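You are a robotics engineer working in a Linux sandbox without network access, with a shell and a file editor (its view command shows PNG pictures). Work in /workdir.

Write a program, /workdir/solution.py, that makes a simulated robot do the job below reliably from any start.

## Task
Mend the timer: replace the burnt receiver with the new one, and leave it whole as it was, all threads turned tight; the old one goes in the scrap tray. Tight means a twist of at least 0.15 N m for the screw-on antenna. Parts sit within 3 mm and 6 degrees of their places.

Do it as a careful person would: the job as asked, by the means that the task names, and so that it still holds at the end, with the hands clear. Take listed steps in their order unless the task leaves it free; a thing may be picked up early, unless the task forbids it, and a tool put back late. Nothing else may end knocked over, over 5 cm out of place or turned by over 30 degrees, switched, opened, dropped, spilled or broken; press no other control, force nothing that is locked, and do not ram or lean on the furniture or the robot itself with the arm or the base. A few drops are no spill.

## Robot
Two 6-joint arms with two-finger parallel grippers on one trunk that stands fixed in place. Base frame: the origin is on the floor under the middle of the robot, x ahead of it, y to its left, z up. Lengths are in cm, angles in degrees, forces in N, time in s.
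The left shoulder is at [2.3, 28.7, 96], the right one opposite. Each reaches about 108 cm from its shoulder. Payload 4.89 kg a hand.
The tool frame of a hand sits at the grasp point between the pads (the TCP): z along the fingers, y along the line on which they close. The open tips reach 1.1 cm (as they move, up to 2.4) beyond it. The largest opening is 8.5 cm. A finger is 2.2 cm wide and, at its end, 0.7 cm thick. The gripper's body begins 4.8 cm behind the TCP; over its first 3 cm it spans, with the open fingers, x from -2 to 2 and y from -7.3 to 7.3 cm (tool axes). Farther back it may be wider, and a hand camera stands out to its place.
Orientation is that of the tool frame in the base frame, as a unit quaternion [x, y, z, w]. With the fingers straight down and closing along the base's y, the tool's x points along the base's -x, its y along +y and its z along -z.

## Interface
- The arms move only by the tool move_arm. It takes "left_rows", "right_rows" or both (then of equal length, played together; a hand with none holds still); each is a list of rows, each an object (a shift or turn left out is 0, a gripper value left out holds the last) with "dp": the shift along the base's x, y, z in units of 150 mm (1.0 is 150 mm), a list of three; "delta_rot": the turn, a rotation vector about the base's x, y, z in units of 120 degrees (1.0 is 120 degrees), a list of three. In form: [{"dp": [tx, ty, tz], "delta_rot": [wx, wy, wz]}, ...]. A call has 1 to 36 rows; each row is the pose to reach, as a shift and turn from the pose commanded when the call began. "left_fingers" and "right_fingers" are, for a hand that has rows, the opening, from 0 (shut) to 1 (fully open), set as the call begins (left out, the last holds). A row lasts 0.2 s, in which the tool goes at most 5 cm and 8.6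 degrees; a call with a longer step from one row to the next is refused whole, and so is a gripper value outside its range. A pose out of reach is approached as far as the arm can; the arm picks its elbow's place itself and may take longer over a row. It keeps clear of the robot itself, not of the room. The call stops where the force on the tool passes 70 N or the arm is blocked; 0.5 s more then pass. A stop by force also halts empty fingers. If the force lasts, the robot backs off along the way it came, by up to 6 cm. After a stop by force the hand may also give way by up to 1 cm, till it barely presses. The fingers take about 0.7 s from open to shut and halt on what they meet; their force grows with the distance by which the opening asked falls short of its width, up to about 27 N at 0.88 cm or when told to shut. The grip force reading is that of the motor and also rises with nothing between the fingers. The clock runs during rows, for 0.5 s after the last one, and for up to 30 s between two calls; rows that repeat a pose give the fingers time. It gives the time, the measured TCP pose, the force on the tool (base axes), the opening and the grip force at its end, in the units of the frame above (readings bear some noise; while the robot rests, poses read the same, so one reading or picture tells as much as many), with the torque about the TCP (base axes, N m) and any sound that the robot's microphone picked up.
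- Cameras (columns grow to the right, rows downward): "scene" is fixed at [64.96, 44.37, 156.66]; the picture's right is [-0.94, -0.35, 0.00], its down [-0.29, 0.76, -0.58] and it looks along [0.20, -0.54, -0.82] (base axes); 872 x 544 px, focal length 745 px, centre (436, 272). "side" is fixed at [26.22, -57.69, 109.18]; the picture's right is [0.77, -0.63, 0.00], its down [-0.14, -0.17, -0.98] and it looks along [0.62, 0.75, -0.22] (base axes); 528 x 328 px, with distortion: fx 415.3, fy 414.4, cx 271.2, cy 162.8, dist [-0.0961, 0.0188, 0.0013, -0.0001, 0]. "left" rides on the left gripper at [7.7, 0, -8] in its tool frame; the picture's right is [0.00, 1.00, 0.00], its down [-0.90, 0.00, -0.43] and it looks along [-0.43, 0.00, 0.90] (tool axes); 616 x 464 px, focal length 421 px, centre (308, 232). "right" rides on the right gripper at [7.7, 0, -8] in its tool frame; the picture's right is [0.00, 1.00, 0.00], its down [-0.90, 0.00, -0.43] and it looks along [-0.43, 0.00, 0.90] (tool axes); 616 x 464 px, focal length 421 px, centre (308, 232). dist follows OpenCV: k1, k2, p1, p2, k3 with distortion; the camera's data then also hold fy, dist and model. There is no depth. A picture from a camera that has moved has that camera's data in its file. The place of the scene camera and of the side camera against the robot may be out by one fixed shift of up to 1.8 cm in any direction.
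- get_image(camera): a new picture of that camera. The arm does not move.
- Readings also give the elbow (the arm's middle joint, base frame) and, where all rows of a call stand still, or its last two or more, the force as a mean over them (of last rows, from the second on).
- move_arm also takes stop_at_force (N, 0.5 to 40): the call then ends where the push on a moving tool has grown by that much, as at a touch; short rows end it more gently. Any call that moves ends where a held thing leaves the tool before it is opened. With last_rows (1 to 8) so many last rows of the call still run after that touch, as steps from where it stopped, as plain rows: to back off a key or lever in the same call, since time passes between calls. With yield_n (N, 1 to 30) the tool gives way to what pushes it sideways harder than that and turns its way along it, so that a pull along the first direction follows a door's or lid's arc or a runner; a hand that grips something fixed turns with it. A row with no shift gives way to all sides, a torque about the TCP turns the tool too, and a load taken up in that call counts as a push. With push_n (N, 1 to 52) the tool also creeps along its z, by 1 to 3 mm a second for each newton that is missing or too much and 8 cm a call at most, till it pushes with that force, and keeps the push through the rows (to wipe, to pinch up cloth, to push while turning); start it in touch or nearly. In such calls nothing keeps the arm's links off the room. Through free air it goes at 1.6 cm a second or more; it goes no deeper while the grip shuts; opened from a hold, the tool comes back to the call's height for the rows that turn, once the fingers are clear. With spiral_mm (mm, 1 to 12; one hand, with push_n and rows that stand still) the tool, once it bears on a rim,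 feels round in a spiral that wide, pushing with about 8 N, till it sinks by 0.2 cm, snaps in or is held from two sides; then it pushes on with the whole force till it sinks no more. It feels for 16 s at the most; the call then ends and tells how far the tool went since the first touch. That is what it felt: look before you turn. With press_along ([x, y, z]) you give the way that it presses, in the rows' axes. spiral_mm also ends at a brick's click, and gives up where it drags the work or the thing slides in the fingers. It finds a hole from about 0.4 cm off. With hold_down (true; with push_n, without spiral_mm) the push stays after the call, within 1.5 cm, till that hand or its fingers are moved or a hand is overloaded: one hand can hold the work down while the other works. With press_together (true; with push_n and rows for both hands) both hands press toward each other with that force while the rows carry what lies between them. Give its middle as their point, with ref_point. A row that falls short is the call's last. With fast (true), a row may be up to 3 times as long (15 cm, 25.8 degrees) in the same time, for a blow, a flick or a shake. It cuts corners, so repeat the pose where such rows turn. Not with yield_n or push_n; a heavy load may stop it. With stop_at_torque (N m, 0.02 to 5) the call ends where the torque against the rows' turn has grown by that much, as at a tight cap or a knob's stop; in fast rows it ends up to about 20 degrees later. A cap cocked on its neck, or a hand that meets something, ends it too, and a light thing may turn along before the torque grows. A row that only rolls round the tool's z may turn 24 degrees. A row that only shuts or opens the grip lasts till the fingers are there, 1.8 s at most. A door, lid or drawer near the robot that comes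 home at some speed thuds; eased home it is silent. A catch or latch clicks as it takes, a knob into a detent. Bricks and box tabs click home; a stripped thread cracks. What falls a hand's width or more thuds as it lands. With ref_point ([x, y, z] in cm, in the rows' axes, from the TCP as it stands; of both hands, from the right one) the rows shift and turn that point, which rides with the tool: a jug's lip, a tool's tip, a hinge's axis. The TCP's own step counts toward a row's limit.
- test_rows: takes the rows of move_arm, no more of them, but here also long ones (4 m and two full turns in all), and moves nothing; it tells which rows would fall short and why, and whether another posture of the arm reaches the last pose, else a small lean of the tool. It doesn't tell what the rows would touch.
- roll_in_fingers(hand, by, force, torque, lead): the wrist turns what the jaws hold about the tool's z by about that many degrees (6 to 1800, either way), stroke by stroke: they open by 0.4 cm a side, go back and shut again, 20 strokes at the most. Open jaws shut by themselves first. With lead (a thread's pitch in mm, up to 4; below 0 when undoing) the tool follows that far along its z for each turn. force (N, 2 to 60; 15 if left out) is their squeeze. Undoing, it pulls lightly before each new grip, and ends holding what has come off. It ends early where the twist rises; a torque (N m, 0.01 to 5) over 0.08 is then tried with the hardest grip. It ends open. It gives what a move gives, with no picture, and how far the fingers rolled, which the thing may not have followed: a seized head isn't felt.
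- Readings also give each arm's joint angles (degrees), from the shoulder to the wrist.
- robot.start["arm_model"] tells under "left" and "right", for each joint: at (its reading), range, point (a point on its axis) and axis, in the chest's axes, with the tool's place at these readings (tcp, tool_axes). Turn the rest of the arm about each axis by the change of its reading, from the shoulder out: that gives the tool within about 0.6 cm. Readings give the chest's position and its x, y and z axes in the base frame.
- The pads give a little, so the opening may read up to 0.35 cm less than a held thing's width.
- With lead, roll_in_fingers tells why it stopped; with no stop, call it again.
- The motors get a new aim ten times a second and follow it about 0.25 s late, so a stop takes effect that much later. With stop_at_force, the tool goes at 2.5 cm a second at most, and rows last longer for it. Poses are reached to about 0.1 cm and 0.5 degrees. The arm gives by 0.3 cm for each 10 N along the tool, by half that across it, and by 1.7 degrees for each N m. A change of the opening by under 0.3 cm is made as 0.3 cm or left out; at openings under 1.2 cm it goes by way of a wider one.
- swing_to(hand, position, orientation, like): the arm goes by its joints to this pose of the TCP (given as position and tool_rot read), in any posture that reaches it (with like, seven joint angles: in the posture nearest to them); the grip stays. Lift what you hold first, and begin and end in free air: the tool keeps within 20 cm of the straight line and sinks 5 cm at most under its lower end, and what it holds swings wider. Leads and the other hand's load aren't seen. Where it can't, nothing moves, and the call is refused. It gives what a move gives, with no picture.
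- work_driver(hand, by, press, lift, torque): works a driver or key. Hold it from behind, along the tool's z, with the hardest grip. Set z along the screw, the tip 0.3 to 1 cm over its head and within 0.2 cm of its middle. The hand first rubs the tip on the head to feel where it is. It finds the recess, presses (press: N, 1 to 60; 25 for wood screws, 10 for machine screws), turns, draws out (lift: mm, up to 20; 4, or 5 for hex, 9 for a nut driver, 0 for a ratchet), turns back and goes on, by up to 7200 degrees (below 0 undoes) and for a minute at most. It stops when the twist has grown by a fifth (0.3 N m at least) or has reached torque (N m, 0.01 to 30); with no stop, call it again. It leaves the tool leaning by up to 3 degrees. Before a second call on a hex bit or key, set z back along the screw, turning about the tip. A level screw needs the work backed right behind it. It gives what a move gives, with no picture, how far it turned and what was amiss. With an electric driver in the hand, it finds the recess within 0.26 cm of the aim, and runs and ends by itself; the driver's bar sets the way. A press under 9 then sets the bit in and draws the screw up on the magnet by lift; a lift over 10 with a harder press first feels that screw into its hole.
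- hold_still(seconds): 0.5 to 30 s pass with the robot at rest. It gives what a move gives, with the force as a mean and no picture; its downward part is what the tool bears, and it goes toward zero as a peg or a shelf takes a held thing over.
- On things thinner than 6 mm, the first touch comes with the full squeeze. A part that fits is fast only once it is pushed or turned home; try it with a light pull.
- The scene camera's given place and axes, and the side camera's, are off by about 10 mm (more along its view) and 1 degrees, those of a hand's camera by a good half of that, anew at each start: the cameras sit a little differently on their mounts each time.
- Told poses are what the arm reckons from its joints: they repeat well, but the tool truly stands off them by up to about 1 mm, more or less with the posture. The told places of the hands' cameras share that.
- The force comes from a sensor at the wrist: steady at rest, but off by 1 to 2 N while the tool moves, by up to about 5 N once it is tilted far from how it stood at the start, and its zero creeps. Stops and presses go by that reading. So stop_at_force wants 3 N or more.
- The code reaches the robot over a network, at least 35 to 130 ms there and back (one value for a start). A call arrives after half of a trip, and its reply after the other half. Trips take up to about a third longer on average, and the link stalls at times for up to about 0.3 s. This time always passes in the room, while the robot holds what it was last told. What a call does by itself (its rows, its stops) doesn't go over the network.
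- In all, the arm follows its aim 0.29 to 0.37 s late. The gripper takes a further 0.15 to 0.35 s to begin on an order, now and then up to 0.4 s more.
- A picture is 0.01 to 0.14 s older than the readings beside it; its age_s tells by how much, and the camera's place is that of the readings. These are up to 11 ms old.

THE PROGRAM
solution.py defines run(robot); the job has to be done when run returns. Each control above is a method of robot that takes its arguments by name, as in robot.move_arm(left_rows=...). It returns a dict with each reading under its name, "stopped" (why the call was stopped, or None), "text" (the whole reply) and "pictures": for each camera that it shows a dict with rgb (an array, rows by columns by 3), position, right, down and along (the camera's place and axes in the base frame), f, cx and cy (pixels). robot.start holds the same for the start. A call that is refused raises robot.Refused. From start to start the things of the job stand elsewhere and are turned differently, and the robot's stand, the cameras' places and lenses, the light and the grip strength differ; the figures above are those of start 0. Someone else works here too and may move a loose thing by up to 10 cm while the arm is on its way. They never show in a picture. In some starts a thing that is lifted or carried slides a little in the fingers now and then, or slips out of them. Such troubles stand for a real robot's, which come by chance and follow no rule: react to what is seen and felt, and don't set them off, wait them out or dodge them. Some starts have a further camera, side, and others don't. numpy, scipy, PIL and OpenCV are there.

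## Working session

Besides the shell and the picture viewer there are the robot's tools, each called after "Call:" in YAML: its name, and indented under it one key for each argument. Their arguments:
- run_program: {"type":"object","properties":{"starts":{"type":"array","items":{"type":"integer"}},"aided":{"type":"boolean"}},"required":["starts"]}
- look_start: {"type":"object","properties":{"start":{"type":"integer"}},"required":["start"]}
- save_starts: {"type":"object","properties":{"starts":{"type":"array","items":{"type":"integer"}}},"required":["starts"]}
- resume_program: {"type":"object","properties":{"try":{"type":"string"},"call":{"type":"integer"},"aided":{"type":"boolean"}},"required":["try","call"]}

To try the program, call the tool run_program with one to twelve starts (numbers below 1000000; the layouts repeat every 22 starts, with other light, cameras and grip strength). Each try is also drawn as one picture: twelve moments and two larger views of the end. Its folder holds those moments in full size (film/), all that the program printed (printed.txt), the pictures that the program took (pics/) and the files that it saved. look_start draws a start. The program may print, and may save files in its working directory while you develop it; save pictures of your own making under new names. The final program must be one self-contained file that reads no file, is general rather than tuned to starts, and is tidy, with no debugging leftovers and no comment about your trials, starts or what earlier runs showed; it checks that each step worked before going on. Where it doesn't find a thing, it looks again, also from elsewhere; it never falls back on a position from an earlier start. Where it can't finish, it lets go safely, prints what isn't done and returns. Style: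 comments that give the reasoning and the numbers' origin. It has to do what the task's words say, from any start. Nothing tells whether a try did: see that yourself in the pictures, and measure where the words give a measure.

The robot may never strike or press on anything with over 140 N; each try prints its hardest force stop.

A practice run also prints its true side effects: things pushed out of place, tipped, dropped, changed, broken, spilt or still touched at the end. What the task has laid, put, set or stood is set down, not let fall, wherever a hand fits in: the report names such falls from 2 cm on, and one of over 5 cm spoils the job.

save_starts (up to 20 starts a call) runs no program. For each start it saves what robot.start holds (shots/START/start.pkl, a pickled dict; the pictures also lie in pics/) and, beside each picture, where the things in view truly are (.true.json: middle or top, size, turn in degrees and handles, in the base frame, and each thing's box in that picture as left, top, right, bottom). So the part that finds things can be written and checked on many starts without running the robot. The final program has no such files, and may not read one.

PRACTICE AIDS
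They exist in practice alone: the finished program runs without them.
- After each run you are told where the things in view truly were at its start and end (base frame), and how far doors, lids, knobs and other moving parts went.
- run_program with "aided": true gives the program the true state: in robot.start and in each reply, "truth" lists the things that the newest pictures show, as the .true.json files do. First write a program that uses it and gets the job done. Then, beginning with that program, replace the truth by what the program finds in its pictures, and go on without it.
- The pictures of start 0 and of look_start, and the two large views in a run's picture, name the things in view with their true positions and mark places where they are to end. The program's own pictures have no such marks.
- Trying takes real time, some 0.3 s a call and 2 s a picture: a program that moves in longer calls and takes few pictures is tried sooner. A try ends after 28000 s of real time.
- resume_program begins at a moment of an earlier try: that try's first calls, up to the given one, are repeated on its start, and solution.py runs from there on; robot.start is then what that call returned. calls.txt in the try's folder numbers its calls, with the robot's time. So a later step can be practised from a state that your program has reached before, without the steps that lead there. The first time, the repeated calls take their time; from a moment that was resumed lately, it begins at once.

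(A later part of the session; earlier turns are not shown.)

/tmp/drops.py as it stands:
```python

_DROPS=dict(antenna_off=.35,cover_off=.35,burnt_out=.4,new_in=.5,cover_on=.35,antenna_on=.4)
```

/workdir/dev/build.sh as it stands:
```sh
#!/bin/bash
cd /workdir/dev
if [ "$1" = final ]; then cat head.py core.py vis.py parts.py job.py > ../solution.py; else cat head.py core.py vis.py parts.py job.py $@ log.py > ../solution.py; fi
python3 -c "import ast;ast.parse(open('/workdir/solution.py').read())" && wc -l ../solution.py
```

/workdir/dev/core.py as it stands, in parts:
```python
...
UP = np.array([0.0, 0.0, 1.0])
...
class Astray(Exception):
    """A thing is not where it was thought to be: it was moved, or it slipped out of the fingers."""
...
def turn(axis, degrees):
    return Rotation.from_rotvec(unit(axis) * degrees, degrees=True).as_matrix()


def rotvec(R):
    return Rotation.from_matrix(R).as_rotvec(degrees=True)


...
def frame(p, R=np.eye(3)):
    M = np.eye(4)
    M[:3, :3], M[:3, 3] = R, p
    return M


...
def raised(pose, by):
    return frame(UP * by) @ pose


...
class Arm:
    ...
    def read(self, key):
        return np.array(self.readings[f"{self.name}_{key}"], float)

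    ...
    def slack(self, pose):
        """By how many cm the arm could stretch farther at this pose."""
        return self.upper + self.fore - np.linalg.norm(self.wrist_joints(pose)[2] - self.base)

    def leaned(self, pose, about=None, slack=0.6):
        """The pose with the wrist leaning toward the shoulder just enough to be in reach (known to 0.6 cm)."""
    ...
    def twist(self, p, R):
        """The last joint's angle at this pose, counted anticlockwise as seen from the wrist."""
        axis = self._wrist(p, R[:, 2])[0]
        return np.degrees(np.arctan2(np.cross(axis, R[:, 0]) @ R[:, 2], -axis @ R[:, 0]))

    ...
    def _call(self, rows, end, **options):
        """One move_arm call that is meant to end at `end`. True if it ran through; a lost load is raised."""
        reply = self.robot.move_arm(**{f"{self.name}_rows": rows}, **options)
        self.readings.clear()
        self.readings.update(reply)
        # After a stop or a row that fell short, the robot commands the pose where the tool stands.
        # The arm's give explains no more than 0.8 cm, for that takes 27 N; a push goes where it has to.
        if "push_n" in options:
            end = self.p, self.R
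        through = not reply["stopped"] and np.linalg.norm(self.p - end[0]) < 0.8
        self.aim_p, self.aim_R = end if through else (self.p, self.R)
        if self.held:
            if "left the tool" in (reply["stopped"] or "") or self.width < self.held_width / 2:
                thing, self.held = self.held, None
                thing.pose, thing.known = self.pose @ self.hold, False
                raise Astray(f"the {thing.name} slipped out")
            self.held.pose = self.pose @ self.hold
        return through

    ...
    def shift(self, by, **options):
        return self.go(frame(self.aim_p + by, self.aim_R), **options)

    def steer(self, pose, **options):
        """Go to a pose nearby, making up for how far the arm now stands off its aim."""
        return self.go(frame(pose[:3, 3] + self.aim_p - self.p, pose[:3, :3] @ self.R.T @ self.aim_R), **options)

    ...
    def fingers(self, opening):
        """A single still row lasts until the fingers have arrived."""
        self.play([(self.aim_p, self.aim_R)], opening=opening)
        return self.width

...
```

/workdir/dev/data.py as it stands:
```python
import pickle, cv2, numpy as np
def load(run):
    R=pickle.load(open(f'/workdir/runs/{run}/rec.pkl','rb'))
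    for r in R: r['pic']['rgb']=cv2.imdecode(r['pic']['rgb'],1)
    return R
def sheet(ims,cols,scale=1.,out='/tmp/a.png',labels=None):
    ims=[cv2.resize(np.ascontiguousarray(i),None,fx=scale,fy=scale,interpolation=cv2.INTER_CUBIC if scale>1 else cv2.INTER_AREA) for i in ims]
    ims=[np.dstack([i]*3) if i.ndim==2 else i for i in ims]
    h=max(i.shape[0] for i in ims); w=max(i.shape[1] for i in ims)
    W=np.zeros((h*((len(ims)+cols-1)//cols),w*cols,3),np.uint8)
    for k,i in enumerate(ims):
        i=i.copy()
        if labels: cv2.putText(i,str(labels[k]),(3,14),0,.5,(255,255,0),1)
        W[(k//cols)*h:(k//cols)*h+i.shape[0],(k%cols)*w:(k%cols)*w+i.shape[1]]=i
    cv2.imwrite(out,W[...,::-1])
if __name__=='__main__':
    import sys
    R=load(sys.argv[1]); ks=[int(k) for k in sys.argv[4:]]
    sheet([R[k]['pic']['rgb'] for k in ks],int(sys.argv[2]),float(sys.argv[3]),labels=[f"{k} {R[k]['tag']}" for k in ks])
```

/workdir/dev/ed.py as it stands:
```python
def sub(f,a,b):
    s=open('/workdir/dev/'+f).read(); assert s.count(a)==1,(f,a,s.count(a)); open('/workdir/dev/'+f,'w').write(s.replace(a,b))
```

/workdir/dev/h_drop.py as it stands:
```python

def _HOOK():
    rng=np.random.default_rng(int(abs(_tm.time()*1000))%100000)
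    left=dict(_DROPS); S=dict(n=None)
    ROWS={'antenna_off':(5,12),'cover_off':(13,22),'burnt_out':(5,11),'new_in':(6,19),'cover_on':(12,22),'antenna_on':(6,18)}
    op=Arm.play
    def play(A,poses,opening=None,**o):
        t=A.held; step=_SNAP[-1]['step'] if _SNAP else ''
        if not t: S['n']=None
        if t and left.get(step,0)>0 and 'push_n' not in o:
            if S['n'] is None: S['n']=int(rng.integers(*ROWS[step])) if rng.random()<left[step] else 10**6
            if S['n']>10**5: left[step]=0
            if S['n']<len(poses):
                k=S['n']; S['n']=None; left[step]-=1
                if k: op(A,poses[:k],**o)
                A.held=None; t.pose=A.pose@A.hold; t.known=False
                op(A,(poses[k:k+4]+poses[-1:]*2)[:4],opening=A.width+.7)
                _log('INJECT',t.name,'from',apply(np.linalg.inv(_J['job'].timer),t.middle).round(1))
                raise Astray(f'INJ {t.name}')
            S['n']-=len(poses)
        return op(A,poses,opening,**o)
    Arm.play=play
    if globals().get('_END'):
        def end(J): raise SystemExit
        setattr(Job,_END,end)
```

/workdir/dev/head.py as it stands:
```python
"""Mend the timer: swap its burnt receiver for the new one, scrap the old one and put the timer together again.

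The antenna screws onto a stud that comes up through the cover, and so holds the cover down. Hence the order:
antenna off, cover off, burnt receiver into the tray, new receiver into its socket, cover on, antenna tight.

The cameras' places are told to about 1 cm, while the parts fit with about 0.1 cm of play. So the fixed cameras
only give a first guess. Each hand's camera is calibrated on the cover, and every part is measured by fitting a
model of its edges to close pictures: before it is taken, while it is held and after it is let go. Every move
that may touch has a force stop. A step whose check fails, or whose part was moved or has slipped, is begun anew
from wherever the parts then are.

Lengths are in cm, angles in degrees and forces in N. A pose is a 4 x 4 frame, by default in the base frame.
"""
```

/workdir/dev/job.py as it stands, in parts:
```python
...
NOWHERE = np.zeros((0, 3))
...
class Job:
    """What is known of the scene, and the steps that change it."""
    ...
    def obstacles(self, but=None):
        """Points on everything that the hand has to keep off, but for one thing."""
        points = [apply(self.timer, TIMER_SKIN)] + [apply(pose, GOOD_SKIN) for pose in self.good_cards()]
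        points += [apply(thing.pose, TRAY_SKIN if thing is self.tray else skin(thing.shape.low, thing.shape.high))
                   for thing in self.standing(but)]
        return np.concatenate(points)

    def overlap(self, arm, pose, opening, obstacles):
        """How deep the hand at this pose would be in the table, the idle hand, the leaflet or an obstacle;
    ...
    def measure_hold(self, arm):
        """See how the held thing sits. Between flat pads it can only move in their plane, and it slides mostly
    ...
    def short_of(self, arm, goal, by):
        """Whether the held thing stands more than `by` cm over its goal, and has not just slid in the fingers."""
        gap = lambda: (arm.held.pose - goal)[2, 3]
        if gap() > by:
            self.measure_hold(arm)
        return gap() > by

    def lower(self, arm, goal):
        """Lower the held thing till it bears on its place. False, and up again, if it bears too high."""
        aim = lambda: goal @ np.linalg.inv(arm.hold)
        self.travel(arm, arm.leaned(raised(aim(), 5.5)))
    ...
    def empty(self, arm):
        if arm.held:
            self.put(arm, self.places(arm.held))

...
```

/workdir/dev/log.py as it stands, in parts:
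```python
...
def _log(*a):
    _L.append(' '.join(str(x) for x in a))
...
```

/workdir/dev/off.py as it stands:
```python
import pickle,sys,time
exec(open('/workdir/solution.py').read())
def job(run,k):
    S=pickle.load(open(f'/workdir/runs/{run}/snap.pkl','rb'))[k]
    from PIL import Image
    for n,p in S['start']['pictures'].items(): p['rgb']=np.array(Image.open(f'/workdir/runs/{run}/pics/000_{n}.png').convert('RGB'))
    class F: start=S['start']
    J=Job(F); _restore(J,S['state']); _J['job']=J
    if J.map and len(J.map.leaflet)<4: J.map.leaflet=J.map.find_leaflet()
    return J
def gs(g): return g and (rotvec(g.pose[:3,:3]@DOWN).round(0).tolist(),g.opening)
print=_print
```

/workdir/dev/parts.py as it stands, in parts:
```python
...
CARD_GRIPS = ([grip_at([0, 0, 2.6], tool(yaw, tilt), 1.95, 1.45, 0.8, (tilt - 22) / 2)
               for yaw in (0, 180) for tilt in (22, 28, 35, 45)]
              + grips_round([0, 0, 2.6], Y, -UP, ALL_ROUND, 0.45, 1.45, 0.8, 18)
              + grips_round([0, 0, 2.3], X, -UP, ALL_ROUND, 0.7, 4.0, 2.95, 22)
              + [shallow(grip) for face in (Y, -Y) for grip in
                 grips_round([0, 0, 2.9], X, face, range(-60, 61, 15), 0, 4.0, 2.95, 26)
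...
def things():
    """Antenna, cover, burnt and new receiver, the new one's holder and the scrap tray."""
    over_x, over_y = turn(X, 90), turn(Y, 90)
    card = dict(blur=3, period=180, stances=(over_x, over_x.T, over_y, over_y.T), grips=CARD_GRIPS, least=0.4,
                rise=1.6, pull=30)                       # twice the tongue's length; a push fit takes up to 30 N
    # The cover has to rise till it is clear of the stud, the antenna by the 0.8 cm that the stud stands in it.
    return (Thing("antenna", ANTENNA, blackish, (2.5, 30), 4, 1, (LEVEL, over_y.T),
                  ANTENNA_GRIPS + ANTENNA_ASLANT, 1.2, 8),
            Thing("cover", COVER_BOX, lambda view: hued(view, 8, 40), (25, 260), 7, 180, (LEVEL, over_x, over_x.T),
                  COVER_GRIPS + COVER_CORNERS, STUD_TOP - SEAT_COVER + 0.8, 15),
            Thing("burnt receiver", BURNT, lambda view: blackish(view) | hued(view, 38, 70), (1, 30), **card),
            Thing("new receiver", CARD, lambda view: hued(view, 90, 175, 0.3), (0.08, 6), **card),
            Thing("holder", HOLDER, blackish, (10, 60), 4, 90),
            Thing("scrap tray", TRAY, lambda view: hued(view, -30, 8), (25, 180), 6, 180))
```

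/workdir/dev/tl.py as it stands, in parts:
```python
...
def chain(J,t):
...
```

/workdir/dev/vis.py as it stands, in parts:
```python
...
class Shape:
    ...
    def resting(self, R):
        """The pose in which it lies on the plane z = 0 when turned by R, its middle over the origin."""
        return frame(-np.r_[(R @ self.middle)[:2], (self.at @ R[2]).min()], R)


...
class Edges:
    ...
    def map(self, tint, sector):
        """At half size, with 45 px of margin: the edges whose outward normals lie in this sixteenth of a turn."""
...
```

```bash
cd /workdir/dev; cat > e_v8c.py <<'E'
from ed import sub
sub('core.py','''                thing.pose, thing.known = self.pose @ self.hold, False
''','''                thing.pose, thing.known = self.pose @ self.hold, False
                self.fingers(self.grip.opening)          # or they would shut on whatever comes between them
''')
sub('job.py','''        self.measure_hold(arm)
        arm.steer(arm.leaned(raised(aim(), cover.rise - 0.3), slack=0.05), step=0.6, stop_at_force=5)
''','''        self.measure_hold(arm)
        if arm.purchase < 1:                             # by the fingertips it hangs askew, and a push pops it out
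            self.empty(arm)
            raise Astray("the cover has slid nearly out of the fingers")
        arm.steer(arm.leaned(raised(aim(), cover.rise - 0.3), slack=0.05), step=0.6, stop_at_force=5)
''')
E
python3 e_v8c.py; ./build.sh; cat > t.py <<'E'
exec(open('/workdir/dev/off.py').read())
from data import load
run='042_start118'; S=pickle.load(open(f'/workdir/runs/{run}/snap.pkl','rb')); J=job(run,len(S)-1)
t=J.card; t.pose=frame([95.98,4.54,76.02+1.9],turn(UP,-111+90+0)@turn(X,180)); t.known=True
print(J.map.leaflet,[a.name for a in J.able])
for yaw in (-21,21):
  t.pose=frame([95.98,4.54,76.02+1.9],turn(UP,yaw)@turn(X,180)); ob=J.obstacles(t); print('yaw',yaw)
  for g in t.grips:
    P=t.pose@g.pose
    if P[2,2]>-.5: continue
    for A in J.able:
        sl=min(A.slack(P),A.slack(raised(P,t.rise))); tw=A.twist(P[:3,3],P[:3,:3])
        if sl>-1.5:
            m=J.map; J.map=None; o1=max(J.overlap(A,P@frame([0,0,-b]),o,ob) for b,o in ((0,g.opening),(0,g.width),(4,g.opening))); J.map=m
            o2=J.overlap(A,P,g.opening,NOWHERE)
            print(A.name[0],g.width,'z',P[:3,2],'cam',P[:3,0],'slack %.1f tw %.0f things %.1f leaflet/table %.1f'%(sl,tw,o1,o2))
  break
E
python3 t.py
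```

```text
1945 ../solution.py
(np.float64(-0.019591242485051077), np.float64(12.78667040950981), np.float64(-19.085), np.float64(27.335)) ['left', 'right']
yaw -21
l 0.8 z [ 0.36 -0.14 -0.92] cam [ 0.86 -0.33  0.38] slack 4.5 tw 174 things -0.4 leaflet/table -0.4
l 0.8 z [ 0.36 -0.14 -0.92] cam [-0.86  0.33 -0.38] slack 4.5 tw -6 things -0.4 leaflet/table -0.4
l 0.8 z [ 0.66 -0.25 -0.71] cam [ 0.66 -0.25  0.71] slack 10.4 tw 174 things 1.0 leaflet/table -0.1
r 0.8 z [ 0.66 -0.25 -0.71] cam [ 0.66 -0.25  0.71] slack 0.6 tw 141 things 1.0 leaflet/table -0.1
l 0.8 z [ 0.66 -0.25 -0.71] cam [-0.66  0.25 -0.71] slack 10.4 tw -6 things 1.0 leaflet/table -0.1
r 0.8 z [ 0.66 -0.25 -0.71] cam [-0.66  0.25 -0.71] slack 0.6 tw -39 things 1.0 leaflet/table -0.1
r 2.95 z [ 0.25  0.66 -0.71] cam [0.25 0.66 0.71] slack 2.8 tw -131 things 0.7 leaflet/table -0.3
r 2.95 z [ 0.25  0.66 -0.71] cam [-0.25 -0.66 -0.71] slack 2.8 tw 49 things 0.9 leaflet/table -0.3
r 2.95 z [ 0.18  0.47 -0.87] cam [0.31 0.81 0.5 ] slack 0.9 tw -128 things 0.0 leaflet/table -0.5
r 2.95 z [ 0.18  0.47 -0.87] cam [-0.31 -0.81 -0.5 ] slack 0.9 tw 52 things 0.0 leaflet/table -0.5
r 2.95 z [ 0.25  0.66 -0.71] cam [0.25 0.66 0.71] slack 3.5 tw -131 things 1.3 leaflet/table -0.2
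r 2.95 z [ 0.25  0.66 -0.71] cam [-0.25 -0.66 -0.71] slack 3.5 tw 49 things 1.3 leaflet/table -0.2
r 2.95 z [ 0.31  0.81 -0.5 ] cam [0.18 0.47 0.87] slack 3.8 tw -138 things 2.3 leaflet/table -0.0
r 2.95 z [ 0.31  0.81 -0.5 ] cam [-0.18 -0.47 -0.87] slack 3.8 tw 42 things 3.0 leaflet/table 3.0
r 2.95 z [ 0.18  0.47 -0.87] cam [0.31 0.81 0.5 ] slack 0.9 tw -128 things 0.0 leaflet/table -1.7
r 2.95 z [ 0.18  0.47 -0.87] cam [-0.31 -0.81 -0.5 ] slack 0.9 tw 52 things 0.0 leaflet/table -1.7
r 2.95 z [ 0.25  0.66 -0.71] cam [0.25 0.66 0.71] slack 3.6 tw -131 things 1.1 leaflet/table -1.4
r 2.95 z [ 0.25  0.66 -0.71] cam [-0.25 -0.66 -0.71] slack 3.6 tw 49 things 1.1 leaflet/table -1.4
r 2.95 z [ 0.31  0.81 -0.5 ] cam [0.18 0.47 0.87] slack 4.0 tw -138 things 1.7 leaflet/table -1.2
r 2.95 z [ 0.31  0.81 -0.5 ] cam [-0.18 -0.47 -0.87] slack 4.0 tw 42 things 1.8 leaflet/table 1.8
```

```bash
cd /workdir/dev; python3 - <<'E'
from ed import sub
sub('parts.py','''    card = dict(blur=3, period=180, stances=(over_x, over_x.T, over_y, over_y.T), grips=CARD_GRIPS, least=0.4,
                rise=1.6, pull=30)                       # twice the tongue's length; a push fit takes up to 30 N
''','''    # A card can lie on a face or stand on an edge or its top. It rises by twice its tongue's length, and a push fit
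    # holds with up to 30 N.
    card = dict(blur=3, period=180, stances=(over_x, over_x.T, over_y, over_y.T, over_x @ over_x), grips=CARD_GRIPS,
                rise=1.6, pull=30, least=0.4)
''')
E
./build.sh; cat > t.py <<'E'
exec(open('/workdir/dev/tl.py').read().split("if __name__")[0])
run='042_start118'; S=pickle.load(open(f'/workdir/runs/{run}/snap.pkl','rb')); J=job(run,len(S)-1)
t=J.card; t.known=True
for R in (turn(X,180),turn(X,90),turn(Y,90)):
  for at in ([95.98,4.54],[94,-3],[80,12]):
    for yaw in (-21,40,90):
      t.pose=frame([*at,74.05])@t.shape.resting(turn(UP,yaw)@R); print(rotvec(R),at,yaw,chain(J,t),flush=True)
E
timeout 570 python3 t.py
```

```text
1947 ../solution.py
[180.   0.   0.] [95.98, 4.54] -21 l w0.8 c18 ->z[-0. -0. -1.] | l w0.8 c18 ->z[0. 1. 0.] | l w0.8 c6.5 ->z[0. 0. 1.] 5s
[180.   0.   0.] [95.98, 4.54] 40 l w2.95 c22 ->z[ 0. -0. -1.] | l w0.8 c18 ->z[1. 1. 0.] | l w0.8 c6.5 ->z[0. 0. 1.] 5s
[180.   0.   0.] [95.98, 4.54] 90 l w2.95 c22 ->z[ 0. -0. -1.] | l w0.8 c18 ->z[1. 1. 0.] | l w0.8 c6.5 ->z[0. 0. 1.] 6s
[180.   0.   0.] [94, -3] -21 l w0.8 c18 ->z[-0. -0. -1.] | l w0.8 c18 ->z[0. 1. 0.] | l w0.8 c6.5 ->z[0. 0. 1.] 5s
[180.   0.   0.] [94, -3] 40 l w2.95 c26 ->z[ 0. -0. -1.] | l w0.8 c18 ->z[1. 1. 0.] | l w0.8 c6.5 ->z[0. 0. 1.] 5s
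[180.   0.   0.] [94, -3] 90 r w0.8 c18 ->z[1. 1. 0.] | l w0.8 c6.5 ->z[0. 0. 1.] 2s
[180.   0.   0.] [80, 12] -21 r w2.95 c22 ->z[-0. -0. -1.] | l w0.8 c18 ->z[0. 1. 0.] | l w0.8 c6.5 ->z[0. 0. 1.] 7s
[180.   0.   0.] [80, 12] 40 NONE 9s
[180.   0.   0.] [80, 12] 90 l w0.8 c18 ->z[ 0.  0. -1.] | l w0.8 c18 ->z[0. 1. 0.] | l w0.8 c6.5 ->z[0. 0. 1.] 5s
[90.  0.  0.] [95.98, 4.54] -21 l w3.8 c35 ->z[-1.  0.  0.] | l w2.95 c26 ->z[0. 0. 1.] 1s
[90.  0.  0.] [95.98, 4.54] 40 l w2.95 c26 ->z[1. 1. 0.] | l w2.95 c26 ->z[0. 0. 1.] 1s
[90.  0.  0.] [95.98, 4.54] 90 l w2.95 c26 ->z[1. 1. 0.] | l w2.95 c26 ->z[0. 0. 1.] 1s
[90.  0.  0.] [94, -3] -21 r w2.95 c26 ->z[-1. -1.  0.] | l w2.95 c26 ->z[0. 0. 1.] 1s
[90.  0.  0.] [94, -3] 40 NONE 11s
[90.  0.  0.] [94, -3] 90 r w2.95 c26 ->z[1. 1. 0.] | l w2.95 c26 ->z[0. 0. 1.] 2s
[90.  0.  0.] [80, 12] -21 l w2.95 c26 ->z[-1.  0.  0.] | l w2.95 c26 ->z[0. 0. 1.] 3s
[90.  0.  0.] [80, 12] 40 l w3.8 c35 ->z[-1.  0.  0.] | l w2.95 c26 ->z[0. 0. 1.] 2s
[90.  0.  0.] [80, 12] 90 l w3.8 c35 ->z[0. 1. 0.] | l w2.95 c26 ->z[0. 0. 1.] 3s
[ 0. 90.  0.] [95.98, 4.54] -21 l w0.8 c18 ->z[1. 1. 0.] | l w0.8 c6.5 ->z[0. 0. 1.] 2s
[ 0. 90.  0.] [95.98, 4.54] 40 r w0.8 c18 ->z[0. 1. 0.] | l w0.8 c6.5 ->z[0. 0. 1.] 2s
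[ 0. 90.  0.] [95.98, 4.54] 90 NONE 13s
[ 0. 90.  0.] [94, -3] -21 l w0.8 c18 ->z[1. 1. 0.] | l w0.8 c6.5 ->z[0. 0. 1.] 2s
[ 0. 90.  0.] [94, -3] 40 NONE 10s
[ 0. 90.  0.] [94, -3] 90 r w0.8 c18 ->z[1. 1. 0.] | l w0.8 c6.5 ->z[0. 0. 1.] 1s
[ 0. 90.  0.] [80, 12] -21 NONE 9s
[ 0. 90.  0.] [80, 12] 40 NONE 9s
[ 0. 90.  0.] [80, 12] 90 NONE 10s
```

```bash
cd /workdir/dev; cat resume.py; grep "^STEP" ../runs/042_start118/log.txt | tail -4; grep "^STEP" ../runs/042_start116/log.txt | sed -n '9,14p'; python3 resume.py 042_start118 7
```

```text
# usage: resume.py RUN SNAP [extra files] -> dev solution.py that goes on from that snapshot; prints the call number
import sys,pickle,base64,zlib,subprocess
S=pickle.load(open(f'/workdir/runs/{sys.argv[1]}/snap.pkl','rb'))[int(sys.argv[2])]
open('/tmp/_res.py','w').write(f"\nimport pickle,base64,zlib\n_RESUME=pickle.loads(zlib.decompress(base64.b64decode({base64.b64encode(zlib.compress(pickle.dumps(S)))!r})))\n")
subprocess.run(['/workdir/dev/build.sh','/tmp/_res.py']+sys.argv[3:]); print(S['step'],'call',S['call'])
STEP new_in [] snap 6 call 139
STEP new_in [] snap 7 call 152
STEP find ['new receiver'] snap 7 call 152
STEP leave [] snap 7 call 160
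STEP burnt_out [] snap 6 call 127
STEP find ['scrap tray'] snap 6 call 127
STEP find ['burnt receiver'] snap 6 call 132
STEP new_in [] snap 7 call 160
STEP cover_on [] snap 8 call 185
STEP cover_on [] snap 9 call 202
1950 ../solution.py
new_in call 152
```

Call:
resume_program:
  try: "042_start118"
  call: 152
  aided: true

```text
start 118: the program ran to its end; ended at 586 s after 148 calls; force stops 0; side effects: none; picture: runs/043_start118/film.png
truly, at the start (base frame, cm): timer cover middle [87.5, 0.0, 78.0], turned -90.0 degrees; receiver middle [93.3, 15.3, 76.7], turned -115.0 degrees; screw-on antenna middle [87.5, 0.0, 82.6], turned -90.0 degrees; scrap tray top [87.0, -19.0, 74.4], turned -90.0 degrees
truly, at the end (base frame, cm): timer cover middle [87.5, -0.1, 78.0], turned -90.0 degrees; receiver middle [87.5, -2.6, 78.1], turned 90.0 degrees; screw-on antenna middle [87.5, 0.0, 82.6], turned -14.0 degrees; burnt receiver middle [87.0, -16.9, 74.8], turned -88.0 degrees; scrap tray top [87.0, -19.0, 74.4], turned -90.0 degrees
[] ['The timer is mended.']
```

```bash
cd /workdir/dev; cat > h_tip.py <<'E'


# takes the parked cover 2.5 cm too high once, without the program knowing (as after a slide)
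_pk0=Job.pick; _once=[1]
def _tip(J,arm,thing,grip):
    _pk0(J,arm,thing,grip)
    if thing is J.cover and _SNAP[-1]['step']=='cover_on' and _once:
        _once.pop(); held=arm.held; arm.held=None
        arm.fingers(6.4); arm.shift(UP*2.45); arm.fingers(0); arm.held=held; _log('INJECT tip')
Job.pick=_tip
E
python3 resume.py 042_start116 8 h_tip.py
```

```text
1960 ../solution.py
cover_on call 185
```

Call:
resume_program:
  try: "042_start116"
  call: 185
  aided: true

```text
start 116: the program ran to its end; ended at 561 s after 99 calls; force stops 0; side effects: none; picture: runs/044_start116/film.png
truly, at the start (base frame, cm): timer cover middle [82.5, 5.0, 78.0], turned -90.0 degrees; receiver middle [69.9, 23.9, 76.7], turned -111.0 degrees; screw-on antenna middle [82.5, 5.0, 82.6], turned -90.0 degrees; scrap tray top [82.0, -14.0, 74.4], turned -90.0 degrees; card holder middle [69.9, 23.9, 74.7], turned -111.0 degrees; knurled nut middle [72.0, 47.7, 74.6], turned -90.0 degrees; knurled nut middle [72.0, 53.3, 74.6], turned -90.0 degrees; contact board middle [80.5, 50.5, 74.8], turned -96.0 degrees; scrap tray middle [82.0, -14.0, 75.2], turned -90.0 degrees
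truly, at the end (base frame, cm): timer cover middle [82.5, 5.0, 78.0], turned -90.0 degrees; receiver middle [82.5, 2.4, 78.1], turned -90.0 degrees; screw-on antenna middle [82.5, 5.0, 82.6], turned -15.0 degrees; burnt receiver middle [82.0, -13.9, 74.8], turned -90.0 degrees; scrap tray top [82.0, -14.0, 74.4], turned -90.0 degrees; knurled nut middle [72.0, 47.7, 74.6], turned -90.0 degrees
['cover_on Astray the cover has slid nearly out of the fingers share 1.00'] ['The timer is mended.']
```

```bash
cd /workdir/dev; echo "
_DROPS=dict(antenna_off=.3,cover_off=.3,burnt_out=.5,new_in=.7,cover_on=.3,antenna_on=.4)" > /tmp/drops.py; ./build.sh /tmp/drops.py h_drop.py
```

```text
1974 ../solution.py
```

Call:
run_program:
  starts: [122,123,125,126,127,128,129,10130,10132,10133]
  aided: true

```text
start 122: the program ran to its end; ended at 676 s after 328 calls; force stops 0; side effects: none; picture: runs/045_start122/film.png
truly, at the start (base frame, cm): timer cover middle [77.5, 10.0, 78.0], turned -90.0 degrees; receiver middle [68.1, 22.4, 76.7], turned -80.0 degrees; screw-on antenna middle [77.5, 10.0, 82.6], turned -90.0 degrees; scrap tray top [78.8, -5.6, 74.4], turned -172.0 degrees; scrap tray middle [78.8, -5.6, 75.2], turned -172.0 degrees; card holder middle [68.1, 22.4, 74.7], turned -80.0 degrees
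truly, at the end (base frame, cm): timer cover middle [77.5, 10.0, 78.0], turned -90.0 degrees; receiver middle [77.5, 7.4, 78.1], turned -90.0 degrees; screw-on antenna middle [77.5, 10.0, 82.6], turned -18.0 degrees; burnt receiver middle [78.8, -5.6, 76.3], turned 9.0 degrees; scrap tray top [78.8, -5.6, 74.4], turned -172.0 degrees; knurled nut middle [67.0, 52.7, 74.6], turned -90.0 degrees; knurled nut middle [67.0, 58.3, 74.6], turned -90.0 degrees
['burnt_out Astray INJ burnt receiver share 0.88', 'burnt_out Astray the fingers did not shut on the burnt receiver share 0.78', 'burnt_out Astray the fingers did not shut on the burnt receiver share 1.00', 'track Astray the cover is not where it was share 0.06'] ['The timer is mended.']

start 123: the program ran to its end; ended at 621 s after 324 calls; force stops 0; side effects: none; picture: runs/045_start123/film.png
truly, at the start (base frame, cm): timer cover middle [87.5, -5.0, 78.0], turned -90.0 degrees; receiver middle [81.7, 11.6, 76.7], turned -74.0 degrees; screw-on antenna middle [87.5, -5.0, 82.6], turned -90.0 degrees; scrap tray top [87.0, -24.0, 74.4], turned -90.0 degrees
truly, at the end (base frame, cm): timer cover middle [87.5, -5.1, 78.0], turned -90.0 degrees; receiver middle [87.5, 0.8, 78.1], turned -90.0 degrees; receiver middle [87.5, -7.6, 78.1], turned 90.0 degrees; screw-on antenna middle [87.5, -5.0, 82.6], turned -67.0 degrees; burnt receiver middle [87.0, -24.0, 76.3], turned 1.0 degrees; scrap tray top [87.0, -24.0, 74.4], turned -90.0 degrees
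['burnt_out Astray INJ burnt receiver share 0.89', 'new_in Astray INJ new receiver share 0.96', 'track Astray the antenna is not where it was share 0.04', 'antenna_on Astray INJ antenna share 0.91'] ['The timer is mended.']

start 125: the program ran to its end; ended at 586 s after 296 calls; force stops 0; side effects: none; picture: runs/045_start125/film.png
truly, at the start (base frame, cm): timer cover middle [87.5, 15.0, 78.0], turned -90.0 degrees; receiver middle [77.6, 27.8, 76.7], turned -96.0 degrees; screw-on antenna middle [87.5, 15.0, 82.6], turned -90.0 degrees; scrap tray top [78.7, 16.3, 74.4], turned -94.0 degrees; card holder middle [77.6, 27.8, 74.7], turned -96.0 degrees; knurled nut middle [77.0, 57.7, 74.6], turned -90.0 degrees
truly, at the end (base frame, cm): timer cover middle [83.1, -8.1, 76.6], turned -115.0 degrees; receiver middle [87.5, 20.8, 78.1], turned -90.0 degrees; receiver middle [87.5, 17.6, 78.1], turned -90.0 degrees; receiver middle [87.5, 12.4, 78.1], turned -91.0 degrees; receiver middle [87.5, 9.2, 78.1], turned -90.0 degrees; screw-on antenna middle [87.5, 32.0, 76.0], turned 111.0 degrees; burnt receiver middle [78.8, 17.7, 74.8], turned -92.0 degrees; scrap tray top [78.7, 16.3, 74.4], turned -94.0 degrees
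['put Astray INJ antenna share 0.00', 'cover_on Astray the cover slipped out share 1.00', 'cover_on Astray the cover did not go down share 1.00', 'cover_on Astray the cover did not go down share 0.98', 'cover_on Astray the cover did not go down share 0.98', 'cover_on Astray the cover did not go down share 0.98', 'put Failed there is no free place for the cover share 0.03', 'put Astray the cover slipped out share 0.03'] ['Stopped, since there is no free place for the cover. N']

start 126: the program ran to its end; ended at 658 s after 311 calls; force stops 0; side effects: none; picture: runs/045_start126/film.png
truly, at the start (base frame, cm): timer cover middle [77.5, 10.0, 78.0], turned -90.0 degrees; receiver middle [70.0, 21.1, 76.7], turned -89.0 degrees; screw-on antenna middle [77.5, 10.0, 82.6], turned -90.0 degrees; scrap tray top [77.0, -9.0, 74.4], turned -90.0 degrees; card holder middle [70.0, 21.1, 74.7], turned -89.0 degrees; scrap tray middle [77.0, -9.0, 75.2], turned -90.0 degrees; knurled nut middle [67.0, 52.7, 74.6], turned -90.0 degrees; lap timer leaflet middle [96.2, 7.9, 87.3], turned -85.0 degrees
truly, at the end (base frame, cm): timer cover middle [77.6, 10.0, 78.0], turned -90.0 degrees; receiver middle [77.7, 7.0, 77.9], turned -90.0 degrees; screw-on antenna middle [77.5, 10.0, 82.6], turned -16.0 degrees; burnt receiver middle [77.1, -8.9, 74.8], turned -155.0 degrees; scrap tray top [77.0, -9.0, 74.4], turned -90.0 degrees; knurled nut middle [67.0, 52.7, 74.6], turned -90.0 degrees; knurled nut middle [67.0, 58.3, 74.6], turned -90.0 degrees
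['put Astray the cover slipped out share 0.00', 'new_in Astray INJ new receiver share 1.00', 'cover_on Astray INJ cover share 1.00'] ['The timer is mended.']

start 127: the program ran to its end; ended at 546 s after 274 calls; force stops 0; side effects: none; picture: runs/045_start127/film.png
truly, at the start (base frame, cm): timer cover middle [82.5, 5.0, 78.0], turned -90.0 degrees; receiver middle [92.5, 25.6, 76.7], turned -99.0 degrees; screw-on antenna middle [82.5, 5.0, 82.6], turned -90.0 degrees; scrap tray top [82.0, -14.0, 74.4], turned -90.0 degrees; knurled nut middle [72.0, 47.7, 74.6], turned -90.0 degrees; knurled nut middle [72.0, 53.3, 74.6], turned -90.0 degrees; contact board middle [80.5, 50.5, 74.8], turned -96.0 degrees; card holder middle [92.5, 25.6, 74.7], turned -99.0 degrees
truly, at the end (base frame, cm): timer cover middle [82.6, 4.9, 78.0], turned -90.0 degrees; receiver middle [82.5, 2.4, 78.1], turned -90.0 degrees; screw-on antenna middle [82.5, 5.0, 82.6], turned -12.0 degrees; burnt receiver middle [81.5, -15.0, 74.8], turned -118.0 degrees; scrap tray top [82.0, -14.0, 74.4], turned -90.0 degrees; knurled nut middle [72.0, 47.7, 74.6], turned -90.0 degrees
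['new_in Astray INJ new receiver share 1.00', 'cover_on Astray INJ cover share 1.00'] ['The timer is mended.']

start 128: the program ran to its end; ended at 183 s after 83 calls; force stops 0; side effects: none; picture: runs/045_start128/film.png
truly, at the start (base frame, cm): timer cover middle [87.5, 0.0, 78.0], turned -90.0 degrees; receiver middle [81.1, 20.1, 76.7], turned -56.0 degrees; screw-on antenna middle [87.5, 0.0, 82.6], turned -90.0 degrees; scrap tray top [77.7, 2.1, 74.4], turned -67.0 degrees; card holder middle [81.1, 20.1, 74.7], turned -56.0 degrees; scrap tray middle [77.7, 2.1, 75.2], turned -67.0 degrees; knurled nut middle [77.0, 42.7, 74.6], turned -90.0 degrees; knurled nut middle [77.0, 48.3, 74.6], turned -90.0 degrees; contact board middle [85.5, 45.5, 74.8], turned -96.0 degrees
truly, at the end (base frame, cm): timer cover middle [87.5, 0.0, 78.0], turned -90.0 degrees; receiver middle [81.1, 20.1, 76.7], turned -56.0 degrees; screw-on antenna middle [90.2, -18.9, 75.4], turned 8.0 degrees; scrap tray top [77.7, 2.1, 74.4], turned -67.0 degrees
['put Astray INJ antenna share 0.00', 'antenna_off Failed no hand can bring the antenna to its place share 0.83'] ['Stopped, since no hand can bring the antenna to its pl']

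start 129: the program ran to its end; ended at 569 s after 290 calls; force stops 0; side effects: none; picture: runs/045_start129/film.png
truly, at the start (base frame, cm): timer cover middle [82.5, 10.0, 78.0], turned -90.0 degrees; receiver middle [83.9, 30.6, 76.7], turned -82.0 degrees; screw-on antenna middle [82.5, 10.0, 82.6], turned -90.0 degrees; scrap tray top [82.0, -9.0, 74.4], turned -90.0 degrees; card holder middle [83.9, 30.6, 74.7], turned -82.0 degrees
truly, at the end (base frame, cm): timer cover middle [82.5, 10.0, 78.0], turned 90.0 degrees; receiver middle [82.5, 7.4, 78.1], turned -90.0 degrees; screw-on antenna middle [82.5, 10.0, 82.6], turned -20.0 degrees; burnt receiver middle [82.1, -8.7, 74.8], turned -124.0 degrees; scrap tray top [82.0, -9.0, 74.4], turned -90.0 degrees
['put Astray INJ cover share 0.00', 'new_in Astray INJ new receiver share 0.96'] ['The timer is mended.']

start 10130: the program ran to its end; ended at 528 s after 265 calls; force stops 0; side effects: none; picture: runs/045_start10130/film.png
truly, at the start (base frame, cm): timer cover middle [82.5, 0.0, 78.0], turned -90.0 degrees; receiver middle [70.0, 20.0, 76.7], turned -110.0 degrees; screw-on antenna middle [82.5, 0.0, 82.6], turned -90.0 degrees; scrap tray top [82.2, -14.7, 74.4], turned 12.0 degrees; card holder middle [70.0, 20.0, 74.7], turned -110.0 degrees; scrap tray middle [82.2, -14.7, 75.2], turned 12.0 degrees
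truly, at the end (base frame, cm): timer cover middle [82.4, 0.0, 78.0], turned -90.0 degrees; receiver middle [82.5, -2.6, 78.1], turned -90.0 degrees; screw-on antenna middle [82.5, 0.0, 82.6], turned -163.0 degrees; burnt receiver middle [82.3, -15.6, 74.8], turned -54.0 degrees; scrap tray top [82.2, -14.7, 74.4], turned 12.0 degrees
['put Astray INJ antenna share 0.00', 'antenna_on Astray INJ antenna share 0.86'] ['The timer is mended.']

start 10132: the program ran to its end; ended at 668 s after 327 calls; force stops 0; side effects: none; picture: runs/045_start10132/film.png
truly, at the start (base frame, cm): timer cover middle [77.5, 10.0, 78.0], turned -90.0 degrees; receiver middle [68.1, 22.4, 76.7], turned -80.0 degrees; screw-on antenna middle [77.5, 10.0, 82.6], turned -90.0 degrees; scrap tray top [78.8, -5.6, 74.4], turned -172.0 degrees; card holder middle [68.1, 22.4, 74.7], turned -80.0 degrees; scrap tray middle [78.8, -5.6, 75.2], turned -172.0 degrees
truly, at the end (base frame, cm): timer cover middle [77.5, 10.0, 78.0], turned -90.0 degrees; receiver middle [77.5, 7.4, 78.1], turned 90.0 degrees; screw-on antenna middle [77.5, 10.0, 82.6], turned 112.0 degrees; burnt receiver middle [78.1, -5.4, 74.8], turned -146.0 degrees; scrap tray top [78.8, -5.6, 74.4], turned -172.0 degrees; knurled nut middle [67.0, 52.7, 74.6], turned -90.0 degrees
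['put Astray INJ antenna share 0.00', 'new_in Astray INJ new receiver share 0.96', 'cover_on Astray INJ cover share 1.00'] ['The timer is mended.']

start 10133: the program ran to its end; ended at 660 s after 326 calls; force stops 0; side effects: none; picture: runs/045_start10133/film.png
truly, at the start (base frame, cm): timer cover middle [87.5, -5.0, 78.0], turned -90.0 degrees; receiver middle [81.7, 11.6, 76.7], turned -74.0 degrees; screw-on antenna middle [87.5, -5.0, 82.6], turned -90.0 degrees; scrap tray top [87.0, -24.0, 74.4], turned -90.0 degrees
truly, at the end (base frame, cm): timer cover middle [87.5, -5.0, 78.0], turned -90.0 degrees; receiver middle [87.5, 0.8, 78.1], turned -90.0 degrees; receiver middle [87.5, -2.4, 78.1], turned -90.0 degrees; receiver middle [87.5, -7.7, 78.1], turned 90.0 degrees; receiver middle [87.5, -10.9, 78.1], turned -91.0 degrees; screw-on antenna middle [87.5, -5.0, 82.6], turned -44.0 degrees; burnt receiver middle [87.0, -24.0, 76.3], turned 3.0 degrees; scrap tray top [87.0, -24.0, 74.4], turned -90.0 degrees
['burnt_out Astray INJ burnt receiver share 0.87', 'new_in Astray the new receiver slipped out share 0.97'] ['The timer is mended.']
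```

```bash
cd /workdir/dev; echo 125; awk '/STEP cover_on/{f=1} f' ../runs/045_start125/log.txt | grep -v "^    [lr] #\|^   pic\|PRINT" | cut -c1-190 | head -24; awk '/STEP cover_on/{f=1} f' ../runs/045_start125/log.txt | grep "stopped\|push_n" | cut -c1-150 | head -6; echo 126; awk '/STEP new_in/{f=1} /STEP antenna_on/{f=0} f' ../runs/045_start126/log.txt | grep "RESULT\|INJ\|push_n\|inspect\|take\|snap$" | cut -c1-200; echo 128;  grep "INJECT\|inspect\|rests\|sweep\|find an" ../runs/045_start128/log.txt | cut -c1-170
```

```text
125
STEP cover_on [] snap 7 call 158
   track cover at [78.63 -2.97 76.78] yaw -0.3 tilt 0.0 ERR [ 0.03 -0.07  0.18] dyaw -0.3 truetilt 0 share 1.00 0.0s
   track cover at [78.64 -2.98 76.83] yaw -0.2 tilt 0.0 ERR [ 0.04 -0.08  0.23] dyaw -0.2 truetilt 0 share 1.00 0.0s
   take left hold [-0.01  0.    1.53] grip [  0.   0. -90.] 8.0 share 0.00 0.0s
  !! cover_on Astray the cover slipped out share 1.00
STEP cover_on [] snap 8 call 166
STEP find ['cover'] snap 8 call 166
   inspect cover spot [72.78 -3.46 75.45] -> share 0.99 at [73.05 -2.74 76.8 ] z [ 1.   -0.05  0.01] share 0.99 11.4s
   find cover at [73.05 -2.74 76.8 ] yaw 34.4 tilt 89.6 ERR [ 0.05 -0.04  0.  ] dyaw 37.4 truetilt 90 share 0.99 11.5s
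   rests 30 of 56 share 0.00 0.2s
   track cover at [73.04 -2.62 76.87] yaw 34.4 tilt 89.6 ERR [0.04 0.08 0.07] dyaw 37.4 truetilt 90 share 1.00 0.0s
   track cover at [73.   -2.62 76.89] yaw 34.4 tilt 89.6 ERR [-0.    0.08  0.09] dyaw 37.4 truetilt 90 share 1.00 0.0s
   track cover at [73.02 -2.53 76.83] yaw 34.4 tilt 89.6 ERR [0.02 0.17 0.03] dyaw 37.4 truetilt 90 share 1.00 0.0s
   take left hold [ 2.3  -0.    7.59] grip [-87. -26.  26.] 6.800000000000001 share 0.00 0.0s
   measure_hold hold [2.19 0.03 7.48] cover at [78.59  1.98 87.47] yaw -90.2 tilt 90.1 ERR [0.19 0.38 0.27] dyaw 13.8 truetilt 91 share 0.49 0.1s
   track cover at [78.35  1.27 82.04] yaw -91.9 tilt 90.0 ERR [0.05 0.07 0.14] dyaw -15.9 truetilt 90 share 1.00 0.0s
   put done share 1.00 0.2s
   track cover at [78.32  1.26 81.96] yaw -91.8 tilt 90.0 ERR [0.02 0.06 0.06] dyaw -15.8 truetilt 90 share 0.96 0.0s
   track cover at [78.33  1.23 81.99] yaw -92.0 tilt 90.0 ERR [0.03 0.03 0.09] dyaw -16.0 truetilt 90 share 0.99 0.0s
   track cover at [78.28  1.24 82.02] yaw -92.1 tilt 90.0 ERR [-0.02  0.04  0.12] dyaw -16.1 truetilt 90 share 0.93 0.0s
   take left hold [-0.75 -0.    1.25] grip [-24.  24.  88.] 8.0 share 0.00 0.0s
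   measure_hold hold [-0.75 -0.    1.25] cover at [87.55 15.03 88.26] yaw -0.6 tilt 0.3 ERR [0.05 0.13 0.06] dyaw 0.4 truetilt 179 share 0.30 0.2s
   measure_hold hold [-0.75 -0.    1.25] cover at [87.62 15.07 82.71] yaw -0.6 tilt 0.2 ERR [0.02 0.17 0.11] dyaw 0.4 truetilt 179 share 0.30 0.1s
  !! cover_on Astray the cover did not go down share 1.00
    l #188 t369.5 n14 {'top_at_force': 3.5} p[78.58  4.22 89.81] e[ 0.02 -0.02  1.69] F[-1.4  0.7  2.4] Mz0.1 w5.16 stopped in row 13 (left hand): the
    l #203 t401.6 n10 {'top_at_force': 5} p[87.62 15.03 84.17] e[0.05 0.08 3.03] F[-1.4  0.6  2.3] Mz0.12 w5.59 stopped in row 6 (left hand): the forc
    l #208 t413.8 n14 {'top_at_force': 3.5} p[77.1   1.99 81.98] e[-0.03 -0.03  1.37] F[-1.2  4.2  4.5] Mz-0.56 w5.59 stopped in row 14 (left hand): t
    l #224 t442.9 n10 {'top_at_force': 5} p[87.53 15.03 85.81] e[-0.08  0.04  4.61] F[-1.6  0.8  2.5] Mz0.14 w5.59 stopped in row 3 (left hand): the f
    l #229 t454.3 n14 {'top_at_force': 3.5} p[77.1   2.   82.22] e[ 0.03 -0.02  1.59] F[-1.3  3.6  4.9] Mz-0.53 w5.59 stopped in row 13 (left hand): t
    l #245 t484.1 n10 {'top_at_force': 5} p[87.55 15.03 84.17] e[-0.06 -0.01  3.01] F[-0.9  1.1  2.6] Mz0.08 w5.59 stopped in row 6 (left hand): the f
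126
   take left hold [0.29 0.   2.56] grip [  0. -22.   0.] 1.45 share 0.00 0.0s
INJECT new receiver from [-4.3  5.2 12.7]
  !! new_in Astray INJ new receiver share 1.00
PRINT Again, since INJ new receiver.
   inspect new receiver spot [73.2  15.18 75.51] -> share 0.00 at [74.68  9.77 76.26] z [-0.23  0.83  0.51] share 0.50 13.9s
   inspect new receiver spot [73.45  7.7  75.51] -> share 0.60 at [72.85  7.99 75.05] z [-0.51  0.82 -0.24] share 0.63 15.5s
   take left hold [0.02 0.   1.56] grip [  0.   0. -90.] 8.0 share 0.00 0.0s
   take left hold [0.28 0.   3.4 ] grip [ 35. -35.  85.] 4.0 share 0.00 0.0s
    l #206 t430.5 n3 {'push_n': 26, 'spiral_mm': 3, 'press_along': ''} p[77.74  9.53 80.11] e[ 0.19  0.06 -1.87] F[-1.5  1.7  9.8] Mz0.18 w3.0 stopped in row 3 (left hand): it sank and bears again, or
   new_in RESULT new receiver at [77.54  7.24 78.12] yaw 179.9 tilt 0.6 ERR [-0.16  0.24  0.22] dyaw -0.1 truetilt 9 share 1.00 45.2s
   take left hold [0.01 0.   1.46] grip [  0.   0. -90.] 8.0 share 0.00 0.0s
INJECT cover from [-12.1 -17.    8.5]
  !! cover_on Astray INJ cover share 1.00
PRINT Again, since INJ cover.
   inspect cover spot [66.03 -6.92 75.51] -> share 0.99 at [65.59 -6.93 76.63] z [0. 0. 1.] share 0.99 15.1s
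   take left hold [-0.04  0.    1.48] grip [  0.   0. -90.] 8.0 share 0.00 0.0s
   cover_on RESULT cover at [77.59  9.97 78.09] yaw -0.1 tilt 0.0 ERR [-0.01 -0.03  0.09] dyaw -0.1 truetilt 0 share 1.00 15.7s
128
INJECT antenna from [-2.1 -2.8 13.8]
   inspect antenna spot [83.6   1.82 75.41] -> share 0.00 at [86.42  1.97 76.61] z [0.92 0.   0.39] share 0.73 6.6s
   inspect antenna spot [ 90.12 -19.51  75.41] -> share 0.83 at [ 90.22 -18.79  75.3 ] z [ 0.15 -0.99  0.  ] share 0.83 6.4s
   find antenna at [ 90.22 -18.78  75.3 ] yaw 21.1 tilt 89.9 ERR [ 0.02  0.12 -0.1 ] dyaw 13.1 truetilt 90 share 0.83 13.2s
   rests 30 of 48 share 0.00 1.5s
   rests 41 of 48 share 0.00 1.4s
   rests 44 of 48 share 0.00 1.5s
   rests 44 of 48 share 0.00 1.5s
   sweep False to [ 90.22 -18.79  75.3 ] share 0.00 0.0s
```

```bash
cd /workdir/dev && ls && wc -l head.py core.py vis.py parts.py job.py log.py && cat build.sh
```

```text
aided.py
audit.py
build.sh
cal.py
cal2.py
cal3.py
cast.py
core.py
core_v4.py
core_v5.py
core_v6pre.py
core_v7.py
data.py
e1.py
e2.py
e3.py
e4.py
e5.py
e6.py
e7.py
e_v6.py
e_v7.py
e_v8.py
e_v8b.py
e_v8c.py
ed.py
h_data.py
h_drop.py
h_noside.py
h_slide.py
h_tip.py
head.py
head_v6pre.py
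head_v7.py
job.py
job_v1.py
job_v2.py
job_v3.py
job_v4.py
job_v5.py
job_v6pre.py
job_v7.py
lf.py
lf2.py
lf3.py
lf4.py
lg.sh
lib0.py
loc.py
log.py
mkexp.py
mont.py
off.py
parts.py
parts_v2.py
parts_v3.py
parts_v4.py
parts_v5.py
parts_v6pre.py
parts_v7.py
resume.py
solution_v7.py
sp.py
t.py
te.py
tf.py
th.py
tl.py
ts.py
vis.py
vis_v3.py
vis_v4.py
vis_v5.py
vis_v6pre.py
vis_v7.py
wb.py
wb2.py
    13 head.py
   253 core.py
   363 vis.py
   313 parts.py
   912 job.py
    93 log.py
  1947 total
#!/bin/bash
cd /workdir/dev
if [ "$1" = final ]; then cat head.py core.py vis.py parts.py job.py > ../solution.py; else cat head.py core.py vis.py parts.py job.py $@ log.py > ../solution.py; fi
python3 -c "import ast;ast.parse(open('/workdir/solution.py').read())" && wc -l ../solution.py
```

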